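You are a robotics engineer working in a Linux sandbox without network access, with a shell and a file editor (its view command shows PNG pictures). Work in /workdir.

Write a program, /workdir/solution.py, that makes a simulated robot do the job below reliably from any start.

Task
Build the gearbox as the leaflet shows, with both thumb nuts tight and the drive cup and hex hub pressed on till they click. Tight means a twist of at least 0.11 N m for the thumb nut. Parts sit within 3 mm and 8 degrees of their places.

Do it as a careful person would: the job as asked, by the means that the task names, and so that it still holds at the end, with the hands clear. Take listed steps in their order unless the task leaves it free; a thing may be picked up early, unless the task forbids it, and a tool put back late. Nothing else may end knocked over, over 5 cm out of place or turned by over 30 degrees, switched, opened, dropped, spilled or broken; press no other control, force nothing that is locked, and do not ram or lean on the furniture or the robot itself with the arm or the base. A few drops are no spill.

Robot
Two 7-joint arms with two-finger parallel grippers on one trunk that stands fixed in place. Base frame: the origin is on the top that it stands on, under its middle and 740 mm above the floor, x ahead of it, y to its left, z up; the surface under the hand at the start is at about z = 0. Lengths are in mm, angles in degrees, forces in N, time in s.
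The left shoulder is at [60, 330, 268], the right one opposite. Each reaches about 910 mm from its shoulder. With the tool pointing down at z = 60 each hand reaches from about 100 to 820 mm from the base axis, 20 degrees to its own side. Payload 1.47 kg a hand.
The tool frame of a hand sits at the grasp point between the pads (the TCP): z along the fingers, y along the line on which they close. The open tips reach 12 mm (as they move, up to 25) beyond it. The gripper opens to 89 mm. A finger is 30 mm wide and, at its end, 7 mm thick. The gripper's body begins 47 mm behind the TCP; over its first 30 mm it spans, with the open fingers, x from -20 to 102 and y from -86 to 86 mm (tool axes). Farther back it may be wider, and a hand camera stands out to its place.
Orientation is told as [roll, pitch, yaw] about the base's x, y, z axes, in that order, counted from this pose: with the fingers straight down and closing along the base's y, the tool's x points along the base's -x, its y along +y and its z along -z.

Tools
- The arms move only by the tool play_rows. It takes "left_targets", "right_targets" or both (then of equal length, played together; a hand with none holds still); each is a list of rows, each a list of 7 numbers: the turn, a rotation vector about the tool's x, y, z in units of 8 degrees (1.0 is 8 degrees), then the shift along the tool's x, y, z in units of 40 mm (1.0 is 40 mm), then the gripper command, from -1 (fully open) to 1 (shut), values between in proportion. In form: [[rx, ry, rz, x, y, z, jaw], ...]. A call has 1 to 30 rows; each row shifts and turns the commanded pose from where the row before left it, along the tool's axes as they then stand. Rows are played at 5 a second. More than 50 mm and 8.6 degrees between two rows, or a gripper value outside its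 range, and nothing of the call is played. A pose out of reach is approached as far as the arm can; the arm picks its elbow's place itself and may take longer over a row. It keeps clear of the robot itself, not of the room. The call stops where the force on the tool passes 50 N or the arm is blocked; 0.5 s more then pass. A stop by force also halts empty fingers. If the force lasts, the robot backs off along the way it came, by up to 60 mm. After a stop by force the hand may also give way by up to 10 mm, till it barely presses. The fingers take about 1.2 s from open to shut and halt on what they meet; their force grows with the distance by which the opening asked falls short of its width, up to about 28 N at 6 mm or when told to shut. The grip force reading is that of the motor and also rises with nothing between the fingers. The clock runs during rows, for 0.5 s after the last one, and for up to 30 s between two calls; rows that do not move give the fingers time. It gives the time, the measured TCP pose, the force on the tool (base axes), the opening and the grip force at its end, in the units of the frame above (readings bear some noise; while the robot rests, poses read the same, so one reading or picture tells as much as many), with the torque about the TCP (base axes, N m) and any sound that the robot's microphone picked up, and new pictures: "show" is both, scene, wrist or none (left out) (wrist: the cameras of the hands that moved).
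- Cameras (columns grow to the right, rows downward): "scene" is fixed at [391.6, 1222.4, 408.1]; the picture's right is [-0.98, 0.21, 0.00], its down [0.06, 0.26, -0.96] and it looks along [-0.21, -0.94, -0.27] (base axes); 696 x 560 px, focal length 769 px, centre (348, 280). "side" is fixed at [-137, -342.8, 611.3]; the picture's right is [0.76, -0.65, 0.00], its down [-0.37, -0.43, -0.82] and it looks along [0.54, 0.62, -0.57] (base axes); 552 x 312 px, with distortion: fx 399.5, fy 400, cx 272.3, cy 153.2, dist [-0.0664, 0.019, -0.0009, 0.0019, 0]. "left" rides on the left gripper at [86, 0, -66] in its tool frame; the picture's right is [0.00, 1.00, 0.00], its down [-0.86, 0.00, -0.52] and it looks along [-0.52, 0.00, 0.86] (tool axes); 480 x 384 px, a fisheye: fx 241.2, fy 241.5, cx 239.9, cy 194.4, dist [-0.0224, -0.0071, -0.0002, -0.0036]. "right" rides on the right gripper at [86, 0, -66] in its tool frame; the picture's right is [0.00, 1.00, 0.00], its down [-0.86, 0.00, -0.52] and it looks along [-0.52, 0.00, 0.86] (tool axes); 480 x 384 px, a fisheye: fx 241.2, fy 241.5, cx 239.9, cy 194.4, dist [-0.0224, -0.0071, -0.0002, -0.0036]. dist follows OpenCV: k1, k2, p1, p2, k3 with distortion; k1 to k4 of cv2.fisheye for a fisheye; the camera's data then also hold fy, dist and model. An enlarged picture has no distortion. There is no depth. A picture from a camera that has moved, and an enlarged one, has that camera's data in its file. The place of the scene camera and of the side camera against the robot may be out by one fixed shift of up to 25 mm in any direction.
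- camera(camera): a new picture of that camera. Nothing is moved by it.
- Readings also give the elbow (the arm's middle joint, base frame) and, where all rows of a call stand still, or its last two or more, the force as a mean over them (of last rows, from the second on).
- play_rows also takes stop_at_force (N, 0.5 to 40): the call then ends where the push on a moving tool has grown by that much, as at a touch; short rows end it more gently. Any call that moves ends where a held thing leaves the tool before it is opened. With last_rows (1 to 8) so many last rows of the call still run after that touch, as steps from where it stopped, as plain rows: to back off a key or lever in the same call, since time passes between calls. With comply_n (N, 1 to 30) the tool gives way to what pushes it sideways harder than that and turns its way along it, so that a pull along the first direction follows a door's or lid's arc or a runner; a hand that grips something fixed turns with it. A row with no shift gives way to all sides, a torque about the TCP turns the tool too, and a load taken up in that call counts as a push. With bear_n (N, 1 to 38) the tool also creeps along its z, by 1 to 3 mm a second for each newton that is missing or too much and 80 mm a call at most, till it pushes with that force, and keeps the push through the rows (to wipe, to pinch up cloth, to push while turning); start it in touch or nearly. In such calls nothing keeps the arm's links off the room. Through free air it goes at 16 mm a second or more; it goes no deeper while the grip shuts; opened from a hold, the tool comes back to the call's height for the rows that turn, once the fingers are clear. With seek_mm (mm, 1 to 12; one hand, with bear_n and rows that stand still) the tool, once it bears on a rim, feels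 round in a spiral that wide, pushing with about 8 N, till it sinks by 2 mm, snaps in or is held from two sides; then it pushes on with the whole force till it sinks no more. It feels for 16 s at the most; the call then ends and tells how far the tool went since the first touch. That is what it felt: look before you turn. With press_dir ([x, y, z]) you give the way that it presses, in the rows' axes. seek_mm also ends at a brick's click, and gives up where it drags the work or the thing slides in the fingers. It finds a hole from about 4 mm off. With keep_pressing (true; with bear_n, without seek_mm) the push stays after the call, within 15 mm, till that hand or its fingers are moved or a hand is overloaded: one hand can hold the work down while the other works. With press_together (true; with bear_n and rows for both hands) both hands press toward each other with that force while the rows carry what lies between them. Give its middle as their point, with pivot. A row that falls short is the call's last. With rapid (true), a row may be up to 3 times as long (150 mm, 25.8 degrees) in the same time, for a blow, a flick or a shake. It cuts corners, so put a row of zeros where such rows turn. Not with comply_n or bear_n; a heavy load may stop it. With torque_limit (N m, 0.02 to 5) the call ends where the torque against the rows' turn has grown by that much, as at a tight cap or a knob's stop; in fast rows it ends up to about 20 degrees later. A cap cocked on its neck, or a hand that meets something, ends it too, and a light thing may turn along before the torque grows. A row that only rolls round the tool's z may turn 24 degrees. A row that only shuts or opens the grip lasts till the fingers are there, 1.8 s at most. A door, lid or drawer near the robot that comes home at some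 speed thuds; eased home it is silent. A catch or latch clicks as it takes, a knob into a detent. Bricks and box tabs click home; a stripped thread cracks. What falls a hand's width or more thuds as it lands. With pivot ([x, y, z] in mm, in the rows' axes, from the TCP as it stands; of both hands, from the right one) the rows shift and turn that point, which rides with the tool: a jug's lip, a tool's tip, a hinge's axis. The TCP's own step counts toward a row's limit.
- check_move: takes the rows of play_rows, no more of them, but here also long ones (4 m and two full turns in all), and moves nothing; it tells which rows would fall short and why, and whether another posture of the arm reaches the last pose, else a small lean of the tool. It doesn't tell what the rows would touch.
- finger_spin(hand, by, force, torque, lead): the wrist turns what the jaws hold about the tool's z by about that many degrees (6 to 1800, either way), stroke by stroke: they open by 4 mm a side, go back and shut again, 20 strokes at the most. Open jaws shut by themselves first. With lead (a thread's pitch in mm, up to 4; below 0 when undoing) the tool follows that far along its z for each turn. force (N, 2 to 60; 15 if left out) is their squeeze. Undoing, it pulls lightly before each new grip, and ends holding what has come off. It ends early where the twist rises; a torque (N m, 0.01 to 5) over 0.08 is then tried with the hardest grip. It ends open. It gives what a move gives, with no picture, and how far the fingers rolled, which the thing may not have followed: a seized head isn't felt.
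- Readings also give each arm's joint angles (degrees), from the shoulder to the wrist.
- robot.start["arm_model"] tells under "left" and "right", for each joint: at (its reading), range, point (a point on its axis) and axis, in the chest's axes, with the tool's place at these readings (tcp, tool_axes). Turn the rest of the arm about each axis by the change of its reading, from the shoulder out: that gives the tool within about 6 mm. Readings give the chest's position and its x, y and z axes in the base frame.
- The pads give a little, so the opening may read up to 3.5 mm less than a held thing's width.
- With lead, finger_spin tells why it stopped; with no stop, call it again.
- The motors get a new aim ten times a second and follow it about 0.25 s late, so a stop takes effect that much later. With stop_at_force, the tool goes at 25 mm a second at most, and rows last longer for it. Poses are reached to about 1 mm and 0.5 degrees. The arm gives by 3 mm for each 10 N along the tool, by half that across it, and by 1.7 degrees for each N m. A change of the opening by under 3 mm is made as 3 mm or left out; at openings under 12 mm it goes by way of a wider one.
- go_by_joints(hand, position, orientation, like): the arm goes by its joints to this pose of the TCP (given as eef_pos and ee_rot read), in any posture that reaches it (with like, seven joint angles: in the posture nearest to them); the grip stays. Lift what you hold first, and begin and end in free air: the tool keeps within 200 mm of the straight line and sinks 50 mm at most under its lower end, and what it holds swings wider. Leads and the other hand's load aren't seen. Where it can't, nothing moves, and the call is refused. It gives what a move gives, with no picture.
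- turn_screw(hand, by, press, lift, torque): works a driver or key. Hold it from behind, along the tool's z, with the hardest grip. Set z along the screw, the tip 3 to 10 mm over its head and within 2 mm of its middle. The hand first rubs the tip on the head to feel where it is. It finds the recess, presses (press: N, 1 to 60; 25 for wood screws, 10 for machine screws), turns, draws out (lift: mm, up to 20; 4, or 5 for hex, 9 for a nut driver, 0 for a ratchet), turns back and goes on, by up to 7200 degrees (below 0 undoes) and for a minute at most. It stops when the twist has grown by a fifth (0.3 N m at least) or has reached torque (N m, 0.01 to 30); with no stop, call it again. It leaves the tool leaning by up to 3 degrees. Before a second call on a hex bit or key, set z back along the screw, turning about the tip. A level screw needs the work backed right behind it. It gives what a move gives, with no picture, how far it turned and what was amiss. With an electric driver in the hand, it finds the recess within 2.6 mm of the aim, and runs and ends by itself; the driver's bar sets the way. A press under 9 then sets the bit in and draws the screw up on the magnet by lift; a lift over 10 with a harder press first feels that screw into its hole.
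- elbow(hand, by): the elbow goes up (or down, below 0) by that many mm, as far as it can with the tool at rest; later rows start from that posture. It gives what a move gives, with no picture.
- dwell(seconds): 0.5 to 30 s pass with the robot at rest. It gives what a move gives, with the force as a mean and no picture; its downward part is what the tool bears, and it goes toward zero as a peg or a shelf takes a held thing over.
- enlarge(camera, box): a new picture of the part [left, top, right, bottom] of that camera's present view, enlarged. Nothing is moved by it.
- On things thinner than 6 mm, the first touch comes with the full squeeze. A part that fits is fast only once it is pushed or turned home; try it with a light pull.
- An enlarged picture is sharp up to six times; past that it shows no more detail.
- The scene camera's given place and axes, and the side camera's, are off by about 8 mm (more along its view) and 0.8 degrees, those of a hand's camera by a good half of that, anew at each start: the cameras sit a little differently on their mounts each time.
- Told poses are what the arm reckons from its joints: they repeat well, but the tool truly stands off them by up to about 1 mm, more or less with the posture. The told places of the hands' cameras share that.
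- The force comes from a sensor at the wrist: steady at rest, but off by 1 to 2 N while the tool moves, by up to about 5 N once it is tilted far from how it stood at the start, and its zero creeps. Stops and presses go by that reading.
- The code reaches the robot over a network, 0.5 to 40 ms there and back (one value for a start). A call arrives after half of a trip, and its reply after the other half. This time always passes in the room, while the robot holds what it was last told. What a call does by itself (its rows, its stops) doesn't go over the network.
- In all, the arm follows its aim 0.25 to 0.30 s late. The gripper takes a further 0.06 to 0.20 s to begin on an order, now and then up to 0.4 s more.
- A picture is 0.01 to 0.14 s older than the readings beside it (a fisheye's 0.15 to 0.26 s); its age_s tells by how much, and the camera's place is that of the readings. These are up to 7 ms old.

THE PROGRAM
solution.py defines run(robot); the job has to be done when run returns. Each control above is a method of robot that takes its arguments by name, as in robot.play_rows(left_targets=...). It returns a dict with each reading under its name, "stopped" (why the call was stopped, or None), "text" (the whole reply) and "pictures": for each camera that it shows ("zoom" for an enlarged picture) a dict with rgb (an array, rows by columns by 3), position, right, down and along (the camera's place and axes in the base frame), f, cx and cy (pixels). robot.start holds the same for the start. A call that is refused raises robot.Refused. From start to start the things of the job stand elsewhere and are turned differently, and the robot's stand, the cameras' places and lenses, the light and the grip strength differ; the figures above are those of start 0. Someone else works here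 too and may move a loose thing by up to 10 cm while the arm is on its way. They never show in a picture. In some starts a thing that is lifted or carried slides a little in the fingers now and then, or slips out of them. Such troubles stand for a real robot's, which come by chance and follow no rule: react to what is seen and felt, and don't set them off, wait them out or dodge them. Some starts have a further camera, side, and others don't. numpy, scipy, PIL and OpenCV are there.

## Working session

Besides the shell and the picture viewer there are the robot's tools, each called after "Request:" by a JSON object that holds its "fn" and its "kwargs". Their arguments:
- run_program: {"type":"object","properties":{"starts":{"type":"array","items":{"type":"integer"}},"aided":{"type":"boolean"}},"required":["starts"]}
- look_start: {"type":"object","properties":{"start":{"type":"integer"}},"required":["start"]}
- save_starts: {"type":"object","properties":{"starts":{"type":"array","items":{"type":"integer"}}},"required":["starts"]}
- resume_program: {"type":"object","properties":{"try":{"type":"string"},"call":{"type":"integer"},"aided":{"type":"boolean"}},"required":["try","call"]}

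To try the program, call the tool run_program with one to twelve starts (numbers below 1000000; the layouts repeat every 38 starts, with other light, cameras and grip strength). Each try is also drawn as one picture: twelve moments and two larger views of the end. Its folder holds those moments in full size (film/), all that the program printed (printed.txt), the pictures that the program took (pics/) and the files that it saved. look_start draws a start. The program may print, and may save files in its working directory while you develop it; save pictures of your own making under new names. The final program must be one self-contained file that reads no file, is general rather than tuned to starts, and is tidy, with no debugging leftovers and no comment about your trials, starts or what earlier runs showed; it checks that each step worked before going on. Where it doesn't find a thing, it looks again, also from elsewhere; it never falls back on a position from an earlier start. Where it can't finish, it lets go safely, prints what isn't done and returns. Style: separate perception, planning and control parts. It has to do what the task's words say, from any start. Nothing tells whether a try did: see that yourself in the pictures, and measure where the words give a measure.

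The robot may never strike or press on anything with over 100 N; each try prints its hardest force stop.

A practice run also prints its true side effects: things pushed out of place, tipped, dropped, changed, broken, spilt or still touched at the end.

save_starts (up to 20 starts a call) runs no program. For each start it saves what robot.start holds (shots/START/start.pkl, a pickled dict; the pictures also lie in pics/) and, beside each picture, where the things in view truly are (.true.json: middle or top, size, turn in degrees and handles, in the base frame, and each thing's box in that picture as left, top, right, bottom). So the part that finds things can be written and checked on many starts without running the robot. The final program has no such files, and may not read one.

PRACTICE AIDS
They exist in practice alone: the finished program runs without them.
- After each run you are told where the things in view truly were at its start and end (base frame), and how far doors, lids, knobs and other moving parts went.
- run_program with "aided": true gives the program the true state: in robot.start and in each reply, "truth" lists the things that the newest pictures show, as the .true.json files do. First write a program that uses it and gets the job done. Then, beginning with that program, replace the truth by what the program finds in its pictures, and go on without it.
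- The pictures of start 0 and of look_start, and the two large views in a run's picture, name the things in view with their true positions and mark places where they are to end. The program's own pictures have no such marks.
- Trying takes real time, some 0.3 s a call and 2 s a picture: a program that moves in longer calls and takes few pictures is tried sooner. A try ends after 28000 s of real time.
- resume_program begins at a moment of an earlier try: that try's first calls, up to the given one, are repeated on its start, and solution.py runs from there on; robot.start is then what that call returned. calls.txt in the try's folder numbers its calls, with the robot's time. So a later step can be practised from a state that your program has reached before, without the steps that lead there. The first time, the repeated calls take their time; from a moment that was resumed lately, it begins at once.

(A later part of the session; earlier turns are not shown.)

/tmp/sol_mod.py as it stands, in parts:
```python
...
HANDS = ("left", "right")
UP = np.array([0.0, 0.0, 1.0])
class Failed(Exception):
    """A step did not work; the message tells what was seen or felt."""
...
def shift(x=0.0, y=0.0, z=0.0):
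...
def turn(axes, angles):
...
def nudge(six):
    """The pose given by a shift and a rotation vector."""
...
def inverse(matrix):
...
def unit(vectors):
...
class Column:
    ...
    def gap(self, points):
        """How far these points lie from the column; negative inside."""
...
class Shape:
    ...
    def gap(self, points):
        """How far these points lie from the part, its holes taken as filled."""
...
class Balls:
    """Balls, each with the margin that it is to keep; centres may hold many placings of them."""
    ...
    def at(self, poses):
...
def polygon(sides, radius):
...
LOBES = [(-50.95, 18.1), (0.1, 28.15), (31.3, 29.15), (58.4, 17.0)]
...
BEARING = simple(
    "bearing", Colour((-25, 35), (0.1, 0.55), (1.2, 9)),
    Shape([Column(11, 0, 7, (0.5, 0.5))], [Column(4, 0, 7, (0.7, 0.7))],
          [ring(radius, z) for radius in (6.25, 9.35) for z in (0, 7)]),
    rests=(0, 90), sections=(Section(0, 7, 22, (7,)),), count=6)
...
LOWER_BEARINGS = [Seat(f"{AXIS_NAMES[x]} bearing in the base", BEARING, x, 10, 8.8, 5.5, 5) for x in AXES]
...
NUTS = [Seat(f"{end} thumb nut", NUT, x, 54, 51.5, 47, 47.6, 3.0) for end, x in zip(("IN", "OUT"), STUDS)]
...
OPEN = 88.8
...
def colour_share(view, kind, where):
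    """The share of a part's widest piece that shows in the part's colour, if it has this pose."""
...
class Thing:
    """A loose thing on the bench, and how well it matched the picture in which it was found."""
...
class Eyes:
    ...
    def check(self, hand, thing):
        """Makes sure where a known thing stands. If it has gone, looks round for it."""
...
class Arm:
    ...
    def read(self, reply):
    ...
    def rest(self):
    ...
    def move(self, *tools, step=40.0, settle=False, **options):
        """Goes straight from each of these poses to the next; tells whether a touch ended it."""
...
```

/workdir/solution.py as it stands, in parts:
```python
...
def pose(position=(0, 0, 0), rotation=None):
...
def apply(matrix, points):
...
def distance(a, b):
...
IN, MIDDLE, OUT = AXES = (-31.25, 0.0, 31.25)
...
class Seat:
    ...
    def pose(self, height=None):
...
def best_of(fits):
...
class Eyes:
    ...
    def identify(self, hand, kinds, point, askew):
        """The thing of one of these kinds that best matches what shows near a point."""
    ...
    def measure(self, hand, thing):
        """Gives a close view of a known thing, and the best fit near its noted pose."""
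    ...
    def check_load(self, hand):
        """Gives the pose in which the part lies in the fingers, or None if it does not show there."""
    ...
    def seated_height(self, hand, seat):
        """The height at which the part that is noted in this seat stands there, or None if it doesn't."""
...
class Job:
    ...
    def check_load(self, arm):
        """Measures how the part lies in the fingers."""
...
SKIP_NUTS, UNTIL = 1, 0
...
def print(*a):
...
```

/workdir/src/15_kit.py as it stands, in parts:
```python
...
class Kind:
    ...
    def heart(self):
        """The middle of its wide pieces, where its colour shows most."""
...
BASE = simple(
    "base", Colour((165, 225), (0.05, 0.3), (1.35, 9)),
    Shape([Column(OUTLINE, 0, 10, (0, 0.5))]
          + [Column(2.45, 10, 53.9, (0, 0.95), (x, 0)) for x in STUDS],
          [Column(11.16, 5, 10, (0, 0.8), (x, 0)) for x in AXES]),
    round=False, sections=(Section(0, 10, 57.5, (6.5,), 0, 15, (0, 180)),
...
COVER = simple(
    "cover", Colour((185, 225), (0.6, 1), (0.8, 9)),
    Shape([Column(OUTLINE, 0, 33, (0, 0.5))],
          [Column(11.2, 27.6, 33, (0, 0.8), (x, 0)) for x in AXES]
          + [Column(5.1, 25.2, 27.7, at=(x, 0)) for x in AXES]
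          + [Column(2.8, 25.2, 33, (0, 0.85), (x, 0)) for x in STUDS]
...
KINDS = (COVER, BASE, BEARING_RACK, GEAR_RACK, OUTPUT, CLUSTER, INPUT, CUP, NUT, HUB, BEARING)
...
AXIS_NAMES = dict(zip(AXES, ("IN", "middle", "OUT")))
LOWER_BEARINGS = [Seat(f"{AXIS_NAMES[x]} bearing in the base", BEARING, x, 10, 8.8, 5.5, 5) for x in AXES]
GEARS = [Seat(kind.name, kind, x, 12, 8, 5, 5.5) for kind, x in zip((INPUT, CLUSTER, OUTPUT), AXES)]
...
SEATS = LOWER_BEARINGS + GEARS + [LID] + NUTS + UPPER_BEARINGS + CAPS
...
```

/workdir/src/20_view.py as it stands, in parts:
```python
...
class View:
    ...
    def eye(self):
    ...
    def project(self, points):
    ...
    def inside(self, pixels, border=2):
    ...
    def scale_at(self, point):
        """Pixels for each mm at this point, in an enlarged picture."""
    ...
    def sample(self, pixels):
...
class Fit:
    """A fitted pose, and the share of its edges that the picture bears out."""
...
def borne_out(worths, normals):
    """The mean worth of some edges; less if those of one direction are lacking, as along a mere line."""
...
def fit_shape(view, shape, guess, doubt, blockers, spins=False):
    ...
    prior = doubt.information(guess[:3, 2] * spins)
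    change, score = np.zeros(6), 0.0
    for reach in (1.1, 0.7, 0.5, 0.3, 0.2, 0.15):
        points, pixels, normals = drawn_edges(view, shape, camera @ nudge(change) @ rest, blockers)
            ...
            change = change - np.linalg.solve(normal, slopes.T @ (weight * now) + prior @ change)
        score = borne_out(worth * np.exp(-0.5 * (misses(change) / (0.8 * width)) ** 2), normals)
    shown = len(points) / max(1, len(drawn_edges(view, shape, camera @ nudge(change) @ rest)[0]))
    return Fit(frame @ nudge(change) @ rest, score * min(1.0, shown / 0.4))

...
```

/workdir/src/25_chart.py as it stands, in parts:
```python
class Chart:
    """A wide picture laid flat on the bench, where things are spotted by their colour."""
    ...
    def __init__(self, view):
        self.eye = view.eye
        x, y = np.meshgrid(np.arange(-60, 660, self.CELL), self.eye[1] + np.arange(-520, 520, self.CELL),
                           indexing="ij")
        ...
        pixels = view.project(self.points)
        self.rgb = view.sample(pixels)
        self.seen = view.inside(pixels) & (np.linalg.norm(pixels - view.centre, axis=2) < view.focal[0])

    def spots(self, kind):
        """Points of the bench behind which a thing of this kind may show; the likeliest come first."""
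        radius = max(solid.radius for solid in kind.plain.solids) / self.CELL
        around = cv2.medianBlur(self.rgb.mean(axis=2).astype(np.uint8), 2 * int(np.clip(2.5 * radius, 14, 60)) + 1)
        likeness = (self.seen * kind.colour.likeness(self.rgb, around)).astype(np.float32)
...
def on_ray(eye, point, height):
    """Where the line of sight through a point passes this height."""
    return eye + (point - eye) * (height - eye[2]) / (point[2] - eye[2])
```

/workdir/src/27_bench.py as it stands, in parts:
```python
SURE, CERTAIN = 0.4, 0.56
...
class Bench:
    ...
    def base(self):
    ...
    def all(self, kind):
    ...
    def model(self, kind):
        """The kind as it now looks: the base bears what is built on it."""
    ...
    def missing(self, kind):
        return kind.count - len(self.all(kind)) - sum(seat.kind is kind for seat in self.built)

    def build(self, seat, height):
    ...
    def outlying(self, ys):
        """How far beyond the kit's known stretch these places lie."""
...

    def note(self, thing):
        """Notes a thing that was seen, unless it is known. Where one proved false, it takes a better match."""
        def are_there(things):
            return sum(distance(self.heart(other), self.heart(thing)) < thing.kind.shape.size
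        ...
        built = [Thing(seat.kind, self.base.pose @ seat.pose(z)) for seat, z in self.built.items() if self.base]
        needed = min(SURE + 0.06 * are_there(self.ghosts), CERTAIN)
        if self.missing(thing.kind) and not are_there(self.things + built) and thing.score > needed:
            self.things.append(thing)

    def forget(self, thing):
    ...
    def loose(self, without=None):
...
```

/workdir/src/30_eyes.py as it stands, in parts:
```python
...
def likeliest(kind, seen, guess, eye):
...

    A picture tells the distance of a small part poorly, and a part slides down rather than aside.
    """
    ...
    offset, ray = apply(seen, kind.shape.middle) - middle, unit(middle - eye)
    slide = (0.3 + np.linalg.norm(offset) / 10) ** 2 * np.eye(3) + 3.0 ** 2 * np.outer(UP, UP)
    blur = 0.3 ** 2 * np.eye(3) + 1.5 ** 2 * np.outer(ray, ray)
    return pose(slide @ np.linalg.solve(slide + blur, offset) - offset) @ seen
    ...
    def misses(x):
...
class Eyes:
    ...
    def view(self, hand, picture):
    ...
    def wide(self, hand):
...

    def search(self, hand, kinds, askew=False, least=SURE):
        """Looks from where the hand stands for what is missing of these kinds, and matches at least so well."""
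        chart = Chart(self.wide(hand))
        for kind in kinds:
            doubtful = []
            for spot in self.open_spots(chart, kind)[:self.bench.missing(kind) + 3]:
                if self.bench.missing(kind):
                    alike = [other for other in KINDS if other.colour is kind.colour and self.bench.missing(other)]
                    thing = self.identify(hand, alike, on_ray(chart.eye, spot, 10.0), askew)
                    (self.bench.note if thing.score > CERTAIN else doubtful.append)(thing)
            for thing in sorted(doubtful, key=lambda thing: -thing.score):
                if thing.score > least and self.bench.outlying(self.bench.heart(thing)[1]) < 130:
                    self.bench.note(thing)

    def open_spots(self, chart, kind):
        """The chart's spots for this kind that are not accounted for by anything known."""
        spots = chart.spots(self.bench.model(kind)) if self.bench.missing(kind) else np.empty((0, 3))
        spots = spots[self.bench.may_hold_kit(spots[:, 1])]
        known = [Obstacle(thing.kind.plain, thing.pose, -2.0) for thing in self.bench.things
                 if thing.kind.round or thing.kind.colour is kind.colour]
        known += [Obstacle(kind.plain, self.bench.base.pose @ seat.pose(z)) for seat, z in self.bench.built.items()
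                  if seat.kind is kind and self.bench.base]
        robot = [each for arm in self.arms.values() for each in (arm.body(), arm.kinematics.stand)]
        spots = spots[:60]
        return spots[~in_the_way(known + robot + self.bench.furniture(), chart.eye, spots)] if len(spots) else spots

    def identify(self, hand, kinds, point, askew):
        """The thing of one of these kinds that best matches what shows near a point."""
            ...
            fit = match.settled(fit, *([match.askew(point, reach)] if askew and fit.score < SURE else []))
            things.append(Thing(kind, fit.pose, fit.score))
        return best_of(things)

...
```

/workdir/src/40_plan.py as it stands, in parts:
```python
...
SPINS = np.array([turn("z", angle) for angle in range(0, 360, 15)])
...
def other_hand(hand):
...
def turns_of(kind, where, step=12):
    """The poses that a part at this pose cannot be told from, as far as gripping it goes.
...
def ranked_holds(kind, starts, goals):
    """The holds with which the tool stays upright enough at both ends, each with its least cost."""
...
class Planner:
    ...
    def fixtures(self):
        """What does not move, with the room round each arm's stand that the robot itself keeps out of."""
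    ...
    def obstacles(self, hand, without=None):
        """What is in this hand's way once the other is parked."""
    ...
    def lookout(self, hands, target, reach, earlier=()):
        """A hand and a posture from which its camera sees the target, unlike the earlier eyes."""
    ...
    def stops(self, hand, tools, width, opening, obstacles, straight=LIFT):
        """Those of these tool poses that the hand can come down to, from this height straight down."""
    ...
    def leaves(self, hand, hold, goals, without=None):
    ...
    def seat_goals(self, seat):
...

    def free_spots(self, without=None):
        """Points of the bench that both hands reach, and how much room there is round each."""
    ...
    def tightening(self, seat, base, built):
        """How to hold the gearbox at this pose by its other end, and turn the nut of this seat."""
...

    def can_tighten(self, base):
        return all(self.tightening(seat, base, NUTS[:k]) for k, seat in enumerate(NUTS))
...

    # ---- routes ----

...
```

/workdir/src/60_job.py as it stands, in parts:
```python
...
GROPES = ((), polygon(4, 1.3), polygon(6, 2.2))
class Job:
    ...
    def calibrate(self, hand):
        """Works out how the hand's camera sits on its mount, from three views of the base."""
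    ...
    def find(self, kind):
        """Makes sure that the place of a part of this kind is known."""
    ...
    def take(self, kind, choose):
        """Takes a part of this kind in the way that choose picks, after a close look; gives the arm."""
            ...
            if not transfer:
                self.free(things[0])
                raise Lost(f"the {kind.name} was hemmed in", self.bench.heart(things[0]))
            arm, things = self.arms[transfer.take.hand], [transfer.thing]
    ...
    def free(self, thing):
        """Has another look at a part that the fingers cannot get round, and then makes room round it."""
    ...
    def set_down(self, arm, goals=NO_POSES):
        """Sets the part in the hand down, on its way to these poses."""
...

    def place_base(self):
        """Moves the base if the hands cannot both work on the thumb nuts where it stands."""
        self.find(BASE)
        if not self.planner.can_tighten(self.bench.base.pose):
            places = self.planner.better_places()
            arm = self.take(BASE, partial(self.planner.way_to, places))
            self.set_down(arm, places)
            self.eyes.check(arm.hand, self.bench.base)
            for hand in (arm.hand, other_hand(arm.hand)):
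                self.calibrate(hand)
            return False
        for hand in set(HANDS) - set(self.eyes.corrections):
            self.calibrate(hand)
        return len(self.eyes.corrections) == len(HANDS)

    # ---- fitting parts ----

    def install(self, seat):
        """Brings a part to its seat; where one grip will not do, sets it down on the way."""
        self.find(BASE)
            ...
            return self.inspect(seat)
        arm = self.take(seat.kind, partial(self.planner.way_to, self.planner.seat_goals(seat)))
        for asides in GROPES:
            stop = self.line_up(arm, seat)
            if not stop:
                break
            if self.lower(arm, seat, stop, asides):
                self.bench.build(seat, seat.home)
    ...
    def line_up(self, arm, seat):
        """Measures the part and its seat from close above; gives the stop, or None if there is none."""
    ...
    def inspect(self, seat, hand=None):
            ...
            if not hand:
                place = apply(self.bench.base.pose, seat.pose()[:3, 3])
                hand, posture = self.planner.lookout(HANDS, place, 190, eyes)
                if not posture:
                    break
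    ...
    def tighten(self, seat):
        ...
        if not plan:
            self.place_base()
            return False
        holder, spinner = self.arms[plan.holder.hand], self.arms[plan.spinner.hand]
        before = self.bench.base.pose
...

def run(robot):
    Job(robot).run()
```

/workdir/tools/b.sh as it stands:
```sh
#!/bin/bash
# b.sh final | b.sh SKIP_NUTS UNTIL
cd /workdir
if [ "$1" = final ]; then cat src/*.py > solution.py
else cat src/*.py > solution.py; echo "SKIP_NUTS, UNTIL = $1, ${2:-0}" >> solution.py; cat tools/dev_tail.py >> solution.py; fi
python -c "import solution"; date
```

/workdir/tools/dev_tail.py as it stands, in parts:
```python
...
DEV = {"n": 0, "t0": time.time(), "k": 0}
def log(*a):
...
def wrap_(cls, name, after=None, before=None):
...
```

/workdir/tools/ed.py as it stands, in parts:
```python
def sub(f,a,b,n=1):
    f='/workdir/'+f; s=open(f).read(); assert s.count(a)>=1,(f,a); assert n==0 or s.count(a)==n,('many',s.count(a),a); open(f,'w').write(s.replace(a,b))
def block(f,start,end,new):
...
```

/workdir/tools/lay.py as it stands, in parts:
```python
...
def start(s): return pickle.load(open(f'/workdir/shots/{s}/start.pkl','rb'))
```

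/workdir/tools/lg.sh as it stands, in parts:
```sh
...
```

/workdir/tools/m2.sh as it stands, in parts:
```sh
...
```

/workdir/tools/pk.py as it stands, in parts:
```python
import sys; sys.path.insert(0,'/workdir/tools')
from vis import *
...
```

View /workdir/v/a.png

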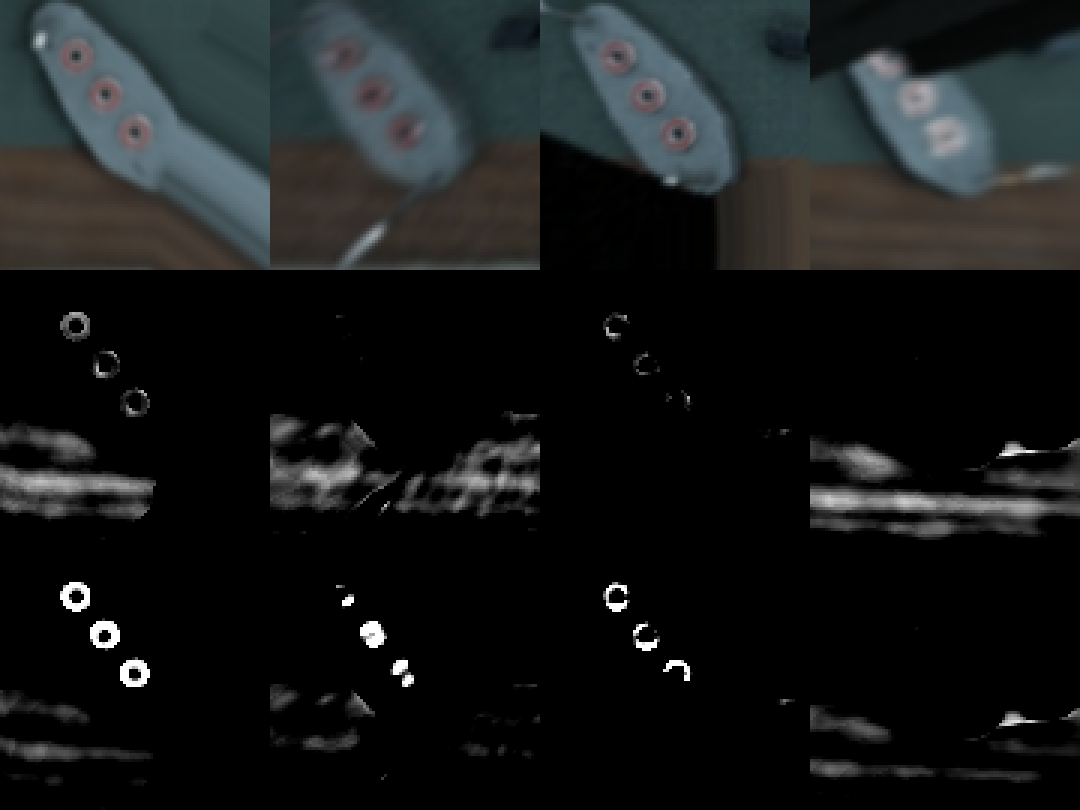

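```bash
cd /workdir && cat tools/vis.py | head -20; cat > tools/replay.py <<'E'
"""replay.py OUT part runs...: replays the stored fits with the present solution.py;  replay.py cmp A B"""
import sys; sys.path.insert(0,'/workdir/tools')
if sys.argv[1]=='cmp':
    import pickle,glob,numpy as np
    A,B=({k:v for f in glob.glob(f'/tmp/rp_{n}_*.pkl') for k,v in pickle.load(open(f,'rb')).items()} for n in sys.argv[2:4])
    by={}
    for k in sorted(A):
        if k not in B: continue
        (n,a,p),(_,b,q)=A[k],B[k]; d=np.linalg.norm(p-q) if p is not None and q is not None else (0 if p is q else 99)
        if a>0.4: by.setdefault(n,[]).append((a,b))
        if (a>0.4)!=(b>0.4) or (a>0.4 and (abs(a-b)>0.13 or d>1.5)): print(k,n,f'{a:.2f}->{b:.2f} d={d:.1f}')
    for n,v in sorted(by.items()): v=np.array(v); print(n,len(v),'mean',v.mean(0).round(2),'p5',np.percentile(v,5,axis=0).round(2))
    sys.exit()
from pk import *
out={}; part=int(sys.argv[2]); fs=[f for r in sys.argv[3:] for f in files(r)][part::2]
fits=[]; _r=S.recognise
def rec(*a,**k): fits.append(_r(*a,**k)); return fits[-1]
S.recognise=rec
for f in fs:
    tag=f[-6:-4]
    if tag not in ('id','me','lo','se'): continue
    d=get(f); E=eyes(d); h=d['hand']; key=f.split('runs/')[1].replace('/pk/','_')[:-4]; fits.clear()
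    try:
        if tag=='id':
            t=E.identify(h,[KN[d['kind']]],d['point'],'ask' in sys.argv[1] and d['kind']=='bearing'); out[key]=('id '+d['kind'],t.score,S.apply(t.pose,t.kind.heart))
        if tag=='me':
            t=min((t for t in E.bench.things if t.kind.name==d['kind']),key=lambda t:S.distance(t.pose[:3,3],d['was'][:3,3])); t.pose=d['was']
            fit=E.measure(h,t)[1]; out[key]=('me '+d['kind'],fit.score,S.apply(fit.pose,t.kind.heart))
        if tag=='lo':
            P=E.check_load(h); out[key]=('lo '+d['arms'][h]['load'][0],S.best_of(fits).score,None if P is None else P[:3,3])
        if tag=='se':
            z=E.seated_height(h,SN[d['seat']]); out[key]=('se '+SN[d['seat']].kind.name,S.best_of(fits).score,None if z is None else np.array([z]))
    except Exception as e: print(key,repr(e)[:80])
pickle.dump(out,open(f'/tmp/rp_{sys.argv[1]}_{part}.pkl','wb'))
E
cat > tools/rp.sh <<'E'
cd /workdir; n=$1; shift; (python tools/replay.py $n 0 "$@" & python tools/replay.py $n 1 "$@"; wait)
E
bash tools/b.sh final; time bash tools/rp.sh old 038_start140 038_start117 039_start135 039_start127 039_start141
```

```text
import sys,pickle,glob,types,os
import numpy as np, cv2
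sys.path.insert(0,'/workdir/tools')
from pm import sheet
def load(upto='99'):
    src=''.join(open(f).read() for f in sorted(glob.glob('/workdir/src/*.py')) if os.path.basename(f)[:2]<=upto)
    open('/tmp/sol_mod.py','w').write(src)
    m=types.ModuleType('sol'); sys.modules['sol']=m
    exec(compile(src,'/tmp/sol_mod.py','exec'),m.__dict__); return m
def overlay(S,view,items,zoom=1,blockers=(),gain=1.3):
    im=np.clip(view.rgb*gain,0,255).astype(np.uint8)
    if zoom!=1: im=cv2.resize(im,None,fx=zoom,fy=zoom,interpolation=cv2.INTER_CUBIC)
    for shape,P in items:
        pts,px,n=S.drawn_edges(view,shape,S.inverse(view.pose)@P,blockers)
        for p in (px+.5)*zoom-.5: cv2.circle(im,tuple(int(round(x*16)) for x in p),10,(255,0,255),-1,cv2.LINE_AA,4)
    return im
def ortho(S,view,P,z,xr,yr,res=8,grid=5):
    X,Y=np.meshgrid(np.arange(*xr,1/res),np.arange(yr[1],yr[0],-1/res))
    im=np.clip(view.sample(view.project(S.apply(P,np.dstack([X,Y,0*X+z]))))*1.3,0,255).astype(np.uint8)
    for x in range(int(np.ceil(xr[0]/grid))*grid,int(xr[1]),grid):
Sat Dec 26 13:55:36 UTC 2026
real	2m11.659s
user	4m15.021s
sys	0m2.537s
```

```bash
cd /workdir && python - <<'E'
import sys; sys.path.insert(0,'tools')
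from ed import *
# score on distinct pixels
sub('src/20_view.py','''        score = borne_out(worth * np.exp(-0.5 * (misses(change) / (0.8 * width)) ** 2), normals)
    shown''','''    worth = worth * np.exp(-0.5 * (misses(change) / (0.8 * width)) ** 2)
    _, distinct = np.unique(np.round(pixels / (0.5 * view.scale_at(frame[:3, 3]))), axis=0, return_index=True)
    shown''')
sub('src/20_view.py','''    change, score = np.zeros(6), 0.0
''','''    change = np.zeros(6)
''')
sub('src/20_view.py','''    return Fit(frame @ nudge(change) @ rest, score * min(1.0, shown / 0.4))''',
'''    return Fit(frame @ nudge(change) @ rest, borne_out(worth[distinct], normals[distinct]) * min(1.0, shown / 0.4))''')
# chart
sub('src/25_chart.py','''        self.eye = view.eye
''','''        self.view, self.eye = view, view.eye
''')
sub('src/25_chart.py','''        self.rgb = view.sample(pixels)
''','''        self.rgb = view.sample(pixels)
        self.bench_grey = self.rgb.mean(axis=2).astype(np.uint8)
''')
sub('src/25_chart.py','''    def spots(self, kind):''','''    def discount(self, hull):
        """Keeps a big bright thing with this hull from counting as bench, against which small things stand out."""
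        cells = (on_ray(self.eye, hull, 0.0) - self.points[0, 0])[:, 1::-1] / self.CELL
        cv2.fillConvexPoly(self.bench_grey, cv2.convexHull(cells.astype(np.int32)),
                           float(np.median(self.bench_grey[self.seen])))

    def spots(self, kind):''')
sub('src/25_chart.py','cv2.medianBlur(self.rgb.mean(axis=2).astype(np.uint8), ','cv2.medianBlur(self.bench_grey, ')
sub('src/25_chart.py','/ (point[2] - eye[2])','/ (point[..., 2:] - eye[2])')
# bench
sub('src/27_bench.py','''        return kind.count - len(self.all(kind)) - sum(seat.kind is kind for seat in self.built)
''','''        return max(0, kind.count - len(self.all(kind)) - sum(seat.kind is kind for seat in self.built))

    def seat_heart(self, seat):
        return apply(self.base.pose @ seat.pose(), seat.kind.heart)

    def open_seats(self, kind):
        """The empty seats into which a part of this kind may have fallen."""
        return [seat for seat in [seat for seat in SEATS if seat not in self.built][:3] if seat.kind is kind]
''')
sub('src/27_bench.py','''    def note(self, thing):
        """Notes a thing that was seen, unless it is known. Where one proved false, it takes a better match."""
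''','''    def note(self, thing):
        """Notes a thing that was seen, and tells whether it is new. Where one proved false, it takes a better match."""
''')
sub('src/27_bench.py','''        needed = min(SURE + 0.06 * are_there(self.ghosts), CERTAIN)
        if self.missing(thing.kind) and not are_there(self.things + built) and thing.score > needed:
            self.things.append(thing)
''','''        new = thing.score > min(SURE + 0.06 * are_there(self.ghosts), CERTAIN) and not are_there(self.things + built)
        self.things += [thing] * new
        return new
''')
# eyes
block('src/30_eyes.py','''    def search(self, hand''','''    def open_spots''','''    def search(self, hand, kinds, askew=False, least=SURE):
        """Looks from where the hand stands for what is missing of these kinds, and matches at least so well."""
        chart = Chart(self.wide(hand))
        for thing in self.bench.all(BASE) + self.bench.all(COVER):
            chart.discount(apply(thing.pose, self.bench.model(thing.kind).plain.hull))
        for kind in kinds:
            points = list(on_ray(chart.eye, self.open_spots(chart, kind)[:self.bench.missing(kind) + 3], 10.0))
            if askew and self.bench.base:
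                seats = map(self.bench.seat_heart, self.bench.open_seats(kind))
                points = [point for point in seats if chart.view.inside(chart.view.project(point), 30)] + points
            doubtful = []
            for point in points:
                if self.bench.missing(kind):
                    alike = [other for other in KINDS if other.colour is kind.colour and self.bench.missing(other)]
                    thing = self.identify(hand, alike, point, askew)
                    (self.bench.note if thing.score > CERTAIN else doubtful.append)(thing)
            for thing in sorted(doubtful, key=lambda thing: -thing.score):
                near_kit = self.bench.outlying(self.bench.heart(thing)[1]) < 130
                if thing.score > least and near_kit and self.bench.missing(thing.kind):
                    self.bench.note(thing)

    def finds_in(self, hand, seat):
        """Whether a part lies in a seat that was thought empty; if so, notes it."""
        thing = self.identify(hand, [seat.kind], self.bench.seat_heart(seat), True)
        return thing.score > CERTAIN and self.bench.note(thing)

''')
sub('src/30_eyes.py','''    slide = (0.3 + np.linalg.norm(offset) / 10) ** 2 * np.eye(3) + 3.0 ** 2 * np.outer(UP, UP)
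''','''    sinking = np.clip(2 * abs(offset @ unit(UP - ray[2] * ray)) - 1.4, 0.3, 3.0)
    slide = (0.3 + np.linalg.norm(offset) / 10) ** 2 * np.eye(3) + sinking ** 2 * np.outer(UP, UP)
''')
sub('src/30_eyes.py','''A picture tells the distance of a small part poorly, and a part slides down rather than aside.''',
'''A picture tells the distance of a small part poorly, and a part that is clearly off has slid down, not aside.''')
sub('src/15_kit.py','BEARING, x, 10, 8.8, 5.5, 5)','BEARING, x, 10, 9, 5.5, 5)')
# planner
sub('src/40_plan.py','''    def free_spots(self''','''    def can_fit(self, seat, base):
        """Whether a hand has room to put a part in this seat while the base has this pose."""
        goals = turns_of(seat.kind, base @ seat.pose(seat.release))
        others = [thing for thing in self.bench.things if thing.kind in (BASE, seat.kind)]
        return any(self.leaves(hand, hold, goals, others)
                   for _, hold in ranked_holds(seat.kind, goals, goals) for hand in HANDS)

    def free_spots(self''')
E
grep -n "without" src/27_bench.py src/40_plan.py src/60_job.py | cut -c1-170; grep -n "loose(\|obstacles(" src/*.py | cut -c1-60 | wc -l
```

```text
src/27_bench.py:63:    def stack(self, without=None):
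src/27_bench.py:65:        left_out = [without] + LOWER_BEARINGS * (LID in self.built)
src/27_bench.py:139:    def loose(self, without=None):
src/27_bench.py:141:                for thing in self.things if thing is not without]
src/40_plan.py:82:    """The ways to grip a part firmly, without a finger or the hand's body running into it."""
src/40_plan.py:189:    def obstacles(self, hand, without=None):
src/40_plan.py:193:        return (self.fixtures() + self.bench.loose(without)
src/40_plan.py:327:    def leaves(self, hand, hold, goals, without=None):
src/40_plan.py:328:        return self.stops(hand, goals @ hold.tool, hold.width, max(hold.width + 7, 16), self.obstacles(hand, without))
src/40_plan.py:438:    def free_spots(self, without=None):
src/40_plan.py:443:        around = self.fixtures() + self.bench.loose(without)
src/40_plan.py:446:    def rests(self, kind, tilt, without=None):
src/40_plan.py:448:        spots, room = self.free_spots(without)
18
```

```bash
cd /workdir && python - <<'E'
import sys; sys.path.insert(0,'tools')
from ed import *
sub('src/27_bench.py','def loose(self, without=None):','def loose(self, *without):')
sub('src/27_bench.py','for thing in self.things if thing is not without]','for thing in self.things if thing not in without]')
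sub('src/40_plan.py','def obstacles(self, hand, without=None):','def obstacles(self, hand, *without):')
sub('src/40_plan.py','''        return (self.fixtures() + self.bench.loose(without)
''','''        return (self.fixtures() + self.bench.loose(*without)
''')
sub('src/40_plan.py','def leaves(self, hand, hold, goals, without=None):','def leaves(self, hand, hold, goals, *without):')
sub('src/40_plan.py','''        return self.stops(hand, goals @ hold.tool, hold.width, max(hold.width + 7, 16), self.obstacles(hand, without))''',
'''        return self.stops(hand, goals @ hold.tool, hold.width, max(hold.width + 7, 16), self.obstacles(hand, *without))''')
sub('src/40_plan.py','''        others = [thing for thing in self.bench.things if thing.kind in (BASE, seat.kind)]
        return any(self.leaves(hand, hold, goals, others)
''','''        return any(self.leaves(hand, hold, goals, self.bench.base, *self.bench.all(seat.kind))
''')
block('src/40_plan.py','''    def can_tighten(self, base):''','''    # ---- routes ----''','''    # ---- the base's place ----

    def suits(self, base, spare=0.0):
        """Whether the rest of the work can be done with the base at this pose, even if it stands off by spare."""
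        offs = polygon(4, spare) if spare else [(0, 0)]
        seats = [seat for seat in SEATS if seat not in self.bench.built]
        return (all(self.can_fit(seat, shift(*off) @ base) for off in offs for seat in seats)
                and all(self.tightening(seat, base, NUTS[:k]) for k, seat in enumerate(NUTS)))

    def better_places(self):
        """A few free poses for the base that suit the rest of the work."""
        spots, _ = self.free_spots()
        poses = np.array([pose(spot) @ spin for spot in spots for spin in SPINS[:12:2]])
        inner = Balls(np.array([(x, 0, 5.0) for x, _ in LOBES]), np.array(LOBES)[:, 1], None).at(poses)
        room = np.min([(each.gap(inner.centres, 90) - inner.radii).min(axis=1)
                       for each in self.fixtures() + self.bench.loose(self.bench.base)], axis=0)
        worth = np.minimum(room, 35) - np.abs(poses[:, 1, 3]) / 8 - np.abs(poses[:, 0, 3] - 300) / 10
        roomy = (poses[k] for k in np.argsort(-worth)[:120] if room[k] > 12)
        places = list(itertools.islice((place for place in roomy if self.suits(place, 5)), 3))
        if not places:
            raise Failed("there is no free place for the base that both hands reach")
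        return np.array(places + [place @ SPINS[12] for place in places])

''')
block('src/60_job.py','''    def place_base(self):''','''    # ---- fitting parts ----''','''    def place_base(self):
        """Makes sure that the base stands where both hands can work on it and both cameras have seen it."""
        self.find(BASE)
        if not self.planner.suits(self.bench.base.pose):
            self.move_base()
            return False
        for hand in set(HANDS) - set(self.eyes.corrections):
            self.calibrate(hand)
        return len(self.eyes.corrections) == len(HANDS)

    def move_base(self):
        places = self.planner.better_places()
        arm = self.take(BASE, partial(self.planner.way_to, places))
        self.set_down(arm, places)
        self.eyes.check(arm.hand, self.bench.base)
        for hand in (arm.hand, other_hand(arm.hand)):
            self.calibrate(hand)

''')
sub('src/60_job.py','''            self.place_base()
            return False
''','''            self.move_base()
            return False
''')
sub('src/60_job.py','''        arm = self.take(seat.kind, partial(self.planner.way_to, self.planner.seat_goals(seat)))
        for asides in GROPES:
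            stop = self.line_up(arm, seat)
            if not stop:
                break
''','''        if not self.planner.can_fit(seat, self.bench.base.pose):
            self.move_base()
            return False
        arm = self.take(seat.kind, partial(self.planner.way_to, self.planner.seat_goals(seat)))
        for asides in GROPES:
            stop = self.line_up(arm, seat)
            if not stop or (len(asides) and seat.kind.count > 1 and self.eyes.finds_in(arm.hand, seat)):
                break
''')
sub('src/60_job.py','''                place = apply(self.bench.base.pose, seat.pose()[:3, 3])
                hand, posture = self.planner.lookout(HANDS, place, 190, eyes)
''','''                hand, posture = self.planner.lookout(HANDS, self.bench.seat_heart(seat), 190, eyes)
''')
E
bash tools/b.sh final; time bash tools/rp.sh new 038_start140 038_start117 039_start135 039_start127 039_start141; python tools/replay.py cmp old new
```

```text
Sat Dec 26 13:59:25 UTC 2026
id base 5 mean [0.68 0.68] p5 [0.64 0.63]
id bearing 30 mean [0.78 0.77] p5 [0.76 0.76]
id bearing rack 5 mean [0.62 0.62] p5 [0.59 0.59]
id cluster gear 5 mean [0.61 0.61] p5 [0.57 0.57]
id cover 5 mean [0.72 0.71] p5 [0.7 0.7]
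id drive cup 6 mean [0.57 0.58] p5 [0.46 0.49]
id gear rack 5 mean [0.83 0.83] p5 [0.8 0.8]
id hex hub 7 mean [0.67 0.68] p5 [0.6 0.6]
id input gear 5 mean [0.7 0.7] p5 [0.65 0.64]
id output gear 5 mean [0.75 0.75] p5 [0.73 0.73]
id thumb nut 10 mean [0.73 0.73] p5 [0.66 0.66]
lo bearing 29 mean [0.83 0.83] p5 [0.72 0.72]
lo cluster gear 5 mean [0.6 0.6] p5 [0.55 0.55]
lo cover 4 mean [0.69 0.68] p5 [0.68 0.67]
lo drive cup 4 mean [0.58 0.58] p5 [0.54 0.53]
lo hex hub 6 mean [0.69 0.74] p5 [0.61 0.65]
lo input gear 5 mean [0.64 0.64] p5 [0.59 0.59]
lo output gear 5 mean [0.66 0.66] p5 [0.58 0.59]
lo thumb nut 8 mean [0.84 0.84] p5 [0.8  0.79]
me base 219 mean [0.66 0.66] p5 [0.6 0.6]
me bearing 29 mean [0.81 0.81] p5 [0.74 0.74]
me bearing rack 29 mean [0.74 0.74] p5 [0.58 0.58]
me cluster gear 5 mean [0.62 0.62] p5 [0.59 0.59]
me cover 18 mean [0.65 0.64] p5 [0.63 0.62]
me drive cup 13 mean [0.6  0.64] p5 [0.54 0.57]
me hex hub 10 mean [0.69 0.71] p5 [0.6 0.6]
me input gear 5 mean [0.75 0.75] p5 [0.7 0.7]
me output gear 5 mean [0.79 0.8 ] p5 [0.76 0.76]
me thumb nut 8 mean [0.72 0.72] p5 [0.65 0.65]
se bearing 27 mean [0.85 0.85] p5 [0.8 0.8]
se cluster gear 5 mean [0.62 0.62] p5 [0.58 0.58]
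se cover 4 mean [0.65 0.65] p5 [0.64 0.63]
se drive cup 8 mean [0.59 0.6 ] p5 [0.44 0.44]
se hex hub 8 mean [0.61 0.61] p5 [0.51 0.51]
se input gear 5 mean [0.76 0.76] p5 [0.74 0.73]
se output gear 5 mean [0.73 0.73] p5 [0.69 0.69]
se thumb nut 16 mean [0.75 0.75] p5 [0.65 0.65]
real	2m12.005s
user	4m15.948s
sys	0m3.077s
```

```bash
cd /workdir && python - <<'E'
import sys; sys.path.insert(0,'tools')
from pk import *
import time
d=get(files('039_start118','0176*')[0]); E=eyes(d); t=E.identify(d['hand'],[S.BEARING],d['point'],True); print('false',round(t.score,2),ps(t.pose))
seat=S.LOWER_BEARINGS[2]
for n in ('0132','0141','0202','0206','0228'):
    d=get(files('039_start118',n+'*')[0]); E=eyes(d); t=E.identify(d['hand'],[S.BEARING],E.bench.seat_heart(seat),True); print(n,round(t.score,2),ps(S.inverse(E.bench.base.pose)@t.pose))
for n in ('0147','0158','0165','0175'):
    d=get(files('039_start118',n+'*')[0]); E=eyes(d); E.bench.base.pose=S.shift(405.2,-67.4)@S.turn('z',37); C=S.Chart(E.wide(d['hand']))
    C.discount(S.apply(E.bench.base.pose,E.bench.assembly.plain.hull))
    P=S.on_ray(C.eye,S.apply(E.bench.base.pose,(31.25,0,12)),0); sp=C.spots(S.BEARING); k=np.linalg.norm(sp-P,axis=1); print(n,len(sp),k.argmin(),k.min().round(1))
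# empty seats seen from the vantage, in other runs
for run in ('038_start117','039_start135','039_start127'):
    fs=files(run); out=[]
    for a,b in zip(fs,fs[1:]):
        if a.endswith('lo.pkl') and b.endswith('me.pkl'):
            d=get(b); k=d['arms'][d['hand']]['load'][0]
            if k in('bearing','thumb nut'):
                E=eyes(d); seat=E.bench.open_seats(KN[k])[0]; t=E.identify(d['hand'],[KN[k]],E.bench.seat_heart(seat),True); out.append(f'{k[:4]} {t.score:.2f}')
    print(run,out)
E
```

```text
false 0.52 [ 242.77 -210.47   25.74] tilt 110.2 xhead 72.8
0132 0.16 [35.45  2.13  9.96] tilt 0.2 xhead -30.4
0141 0.17 [33.15  0.56  9.95] tilt 0.1 xhead -30.4
0202 0.75 [32.3   0.58  5.17] tilt 0.3 xhead -36.8
0206 0.77 [32.03  1.09  4.58] tilt 0.3 xhead -37.0
0228 0.73 [26.06 -5.05  9.73] tilt 0.3 xhead -37.3
0147 168 2 1.1
0158 88 10 4.1
0165 147 32 6.7
0175 185 11 54.4
038_start117 ['bear 0.18', 'bear 0.23', 'bear 0.15', 'thum 0.12', 'thum 0.13', 'bear 0.58', 'bear 0.67', 'bear 0.15', 'bear 0.21']
039_start135 ['bear 0.18', 'bear 0.15', 'bear 0.14', 'thum 0.17', 'thum 0.14', 'bear 0.57', 'bear 0.20', 'bear 0.24']
039_start127 ['bear 0.24', 'bear 0.19', 'bear 0.25', 'bear 0.25', 'thum 0.15', 'thum 0.13', 'bear 0.52', 'bear 0.19', 'bear 0.22']
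```

```bash
cd /workdir && python - <<'E'
import sys; sys.path.insert(0,'tools')
from pk import *
ims=[]
for run in ('038_start117','039_start135','039_start127'):
    fs=files(run)
    for a,b in zip(fs,fs[1:]):
        if a.endswith('lo.pkl') and b.endswith('me.pkl'):
            d=get(b); k=d['arms'][d['hand']]['load'][0]
            if k=='bearing' and 'cover' in d['built']:
                E=eyes(d); seat=E.bench.open_seats(KN[k])[0]
                if seat.x>-1: continue
                t=E.identify(d['hand'],[KN[k]],E.bench.seat_heart(seat),True); v=E.view(d['hand'],d['pic'])
                print(b[-11:],seat.name,round(t.score,2),ps(S.inverse(E.bench.base.pose)@t.pose),round(S.colour_share(v,S.BEARING,t.pose),2))
                im=overlay(S,v,[(S.BEARING.shape,t.pose)]); c=v.project(t.pose[:3,3]).astype(int); im=np.pad(im,((100,100),(100,100),(0,0)))[c[1]:c[1]+200,c[0]:c[0]+200]; ims.append(cv2.resize(im,(360,360)))
cv2.imwrite('v/a.png',np.hstack(ims)[...,::-1])
E
```

```text
0312_me.pkl IN bearing in the cover 0.58 [-25.43   5.33  54.08] tilt 90.0 xhead 16.2 0.0
0316_me.pkl IN bearing in the cover 0.67 [-37.72   3.24  53.92] tilt 89.8 xhead 57.0 0.0
0297_me.pkl IN bearing in the cover 0.57 [-27.02   5.27  53.99] tilt 89.9 xhead -40.3 0.0
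0316_me.pkl IN bearing in the cover 0.52 [-31.35   3.45  54.06] tilt 90.0 xhead -140.6 0.0
```

View /workdir/v/a.png

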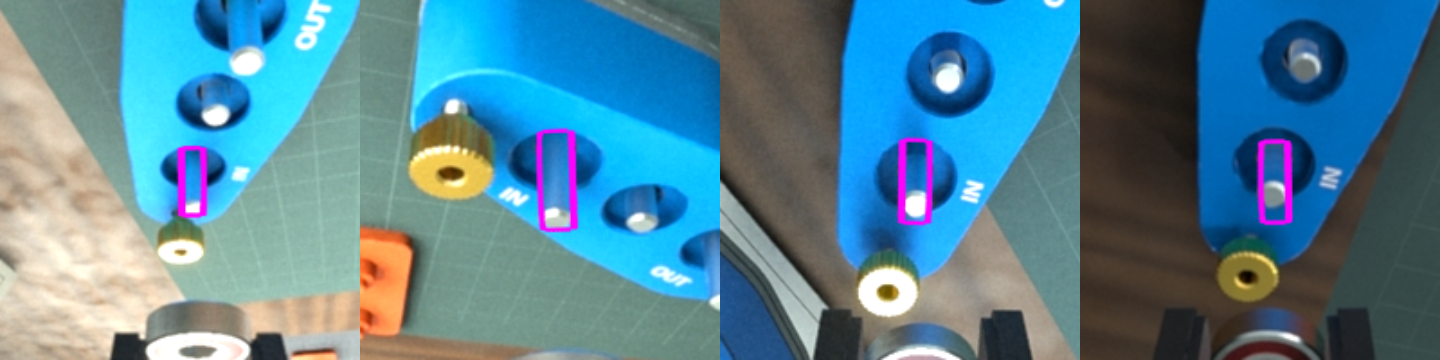

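```bash
cd /workdir && python - <<'E'
import sys; sys.path.insert(0,'tools')
from ed import *
sub('src/30_eyes.py','''            things.append(Thing(kind, fit.pose, fit.score))
''','''            mere_oblong = kind is BEARING and abs(unit(fit.pose[:3, 3] - view.eye) @ fit.pose[:3, 2]) < 0.2
            things.append(Thing(kind, fit.pose, fit.score / (1 + mere_oblong)))
''')
sub('src/60_job.py','''                self.free(things[0])
                raise''','''                if things == self.bench.all(kind):
                    self.free(things[0])
                raise''')
s=open('tools/dev_tail.py').read()
s=s.replace('''def run(robot):
''','''def inject(arm, where):
    k = arm.load and arm.load.kind
    if not k or not DROP: return
    key = DEV.get("step")
    plan = DEV.setdefault("drops", {})
    if key not in plan:
        rng = DEV["rng"]; p = DROP * (0.5 if k is BEARING else 1)
        plan[key] = rng.choice(["lift", "vantage", "lower", "lower"]) if rng.random() < p else None
    if plan[key] != where: return
    plan[key] = None
    return True
def let_fall(arm):
    log("PRINT INJECTED DROP", arm.load.kind.name, arm.tool[:3, 3]); jaw = 1 - 2 * (arm.width + 4) / OPEN
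    arm.robot.play_rows(**{arm.hand + "_targets": [[0] * 6 + [jaw]] * 2}); arm.robot.play_rows(**{arm.hand + "_targets": [[0] * 6 + [1]]}); arm.rest()
def a_take(s, arm, *a):
    if inject(arm, "lift"): let_fall(arm)
def b_check_load(s, arm):
    if inject(arm, "vantage"): let_fall(arm)
def b_lower(s, arm, seat, stop, asides):
    if inject(arm, "lower"):
        arm.move(stop.above.tool, shift(z=DEV["rng"].uniform(seat.meet + 8 - seat.release, 70)) @ stop.at.tool, step=10); let_fall(arm)
wrap_(Job, "take", a_take); wrap_(Job, "check_load", None, b_check_load); wrap_(Job, "lower", None, b_lower)
wrap_(Job, "attempt", None, lambda s, name, step: DEV.__setitem__("step", name))
def run(robot):
    DEV["rng"] = np.random.default_rng(int(np.asarray(robot.start["pictures"]["left"]["rgb"], int).sum()) + SEED)
''')
open('tools/dev_tail.py','w').write(s)
s=open('tools/b.sh').read().replace('echo "SKIP_NUTS, UNTIL = $1, ${2:-0}"','echo "SKIP_NUTS, UNTIL, DROP, SEED = $1, ${2:-0}, ${3:-0}, ${4:-0}"'); open('tools/b.sh','w').write(s)
E
n=$(grep "left the fingers" runs/039_start135/log.txt | head -1| cut -c2-5); tools/lg.sh 039_start135 $((n-8)) $((n+14)) 1 | cut -c1-140; grep -h -B3 "PRINT.*left the fingers" runs/0[23]*/log.txt | grep -v "PRINT\|^--\|measure\|load " | grep "w [0-5]\.\|held" | cut -c1-120 | head; bash tools/b.sh final; bash tools/m2.sh 27 4
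```

```text
374 play_ r 1 [452.3 -267.1 141.3] [0.0 -0.1 120.2] w 30.7 F [0.5 0.5 -0.6] Tz -0.01 1s 
375 go_by r [331.6 -167.7 106.6] [-0.1 42.8 136.7] w 30.7 F [0.4 0.7 -0.8] Tz -0.09 2s 
377 measure hex hub r 0.66 [348.6 -181.6 7.8] t87.6 h135.9 moved [-0.4 2.7 0.1]
377 close_on the hex hub right [331.2 -164.7 32.1] lean 43 cost 2.0
378 play_ r 17 {'saf': 5} [331.5 -164.8 31.1] [-0.1 42.7 135.8] w 30.7 F [0.3 0.4 -1.] Tz -0.06 3s 
379 play_ r 1 [331.5 -164.7 31.1] [-0.1 42.7 135.8] w 19.5 F [0.4 0.4 -0.8] Tz -0.07 1s 
380 play_ r 6 [331.3 -165.0 106.2] [-0.1 42.8 135.8] w 19.5 F [0.4 0.7 -0.9] Tz -0.1 2s 
381 go_by r [371.3 -177.3 125.6] [0.1 20.6 163.1] w 0.0 F [0.4 0.4 -0.8] Tz -0.04 3s stopped (right hand): the held thing left the tool
382 PRINT fit the hex hub: the hex hub left the fingers
383 go_by r [432.2 -199.5 182.2] [0.0 0.1 160.1] w 0.0 F [0.2 0.2 -0.7] Tz 0.0 1s 
386 identify hex hub r [331.6 -82.2] 0.73 [317.2 -63.8 7.9] t88.2 h-48.5 cpu 0
387 play_ r 1 [432.2 -199.5 182.3] [0.0 0.2 160.] w 30.7 F [0.1 0.3 -0.9] Tz 0.0 1s 
388 go_by r [329.4 -77.1 107.7] [-0.1 -28.0 131.5] w 30.7 F [0.9 -0.1 -0.2] Tz 0.03 1s 
390 measure hex hub r 0.75 [316.6 -63.8 7.8] t88.2 h-48.4 moved [-0.5 -0.1 -0.]
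390 close_on the hex hub right [328.8 -77.6 32.6] lean 28 cost 1.3
391 play_ r 17 {'saf': 5} [329.0 -77.5 32.7] [-0.2 -28.1 131.6] w 30.7 F [0.4 0.5 -0.1] Tz 0.04 3s 
392 play_ r 1 [329.4 -77.8 32.8] [-0.2 -28.1 131.5] w 19.5 F [0.8 0.4 -0.4] Tz 0.06 1s 
393 play_ r 6 [328.9 -77.5 108.2] [-0.2 -28.1 131.5] w 19.5 F [0.4 -0.1 -0.4] Tz 0.01 2s 
394 go_by r [403.6 -287.3 147.6] [-0.3 59.7 104.9] w 19.5 F [0.4 1.0 -0.8] Tz -0.1 3s 
396 load hex hub 0.82 raw/used [-0.4 -0.9 -0.2] [-0.7 -0.6 0.3] 0.2
[ 157   347s]     play_ r 6  [ 445.  -350.5  127.3] [  0.    3.9 -96.6] w 0.0 F [-0.1 -0.2  0.2] Tz 0.0 2s stopped in ro
[  83   136s]     play_ l 6  [122.8  59.2  98.4] [ 0.   0.1 84.4] w 0.0 F [-0.1  0.1  0. ] Tz 0.0 2s stopped in row 5 (l
[ 134   247s]     play_ r 5  [366.   14.9 112.7] [   0.1    0.2 -164.9] w 0.0 F [-0.4  0.  -0.1] Tz 0.0 2s stopped in ro
[ 142   346s]     play_ r 16 {'stop_at_force': 4.0} [436.6 -58.8  39.8] [  -0.4    0.  -165. ] w 1.5 F [ 0.2 -0.2  0.2] 
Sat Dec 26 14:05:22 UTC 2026
4 28s calls 291 swings 74 gear:r26>0 gear:r30>30 gear:l35 arc156 gear:l35 arc264 bear:l30>30 bear:l30>30 bear:l30>30 cup:l30>REST90 cup:l30>60 hub:l28>60
27 53s calls 323 swings 91 base:l0>REST0 gear:r15>15 gear:l35 arc180 nut:r15>15 gear:l35 arc264 cup:l0>REST90 cup:l45>45 hub:r28>60
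```

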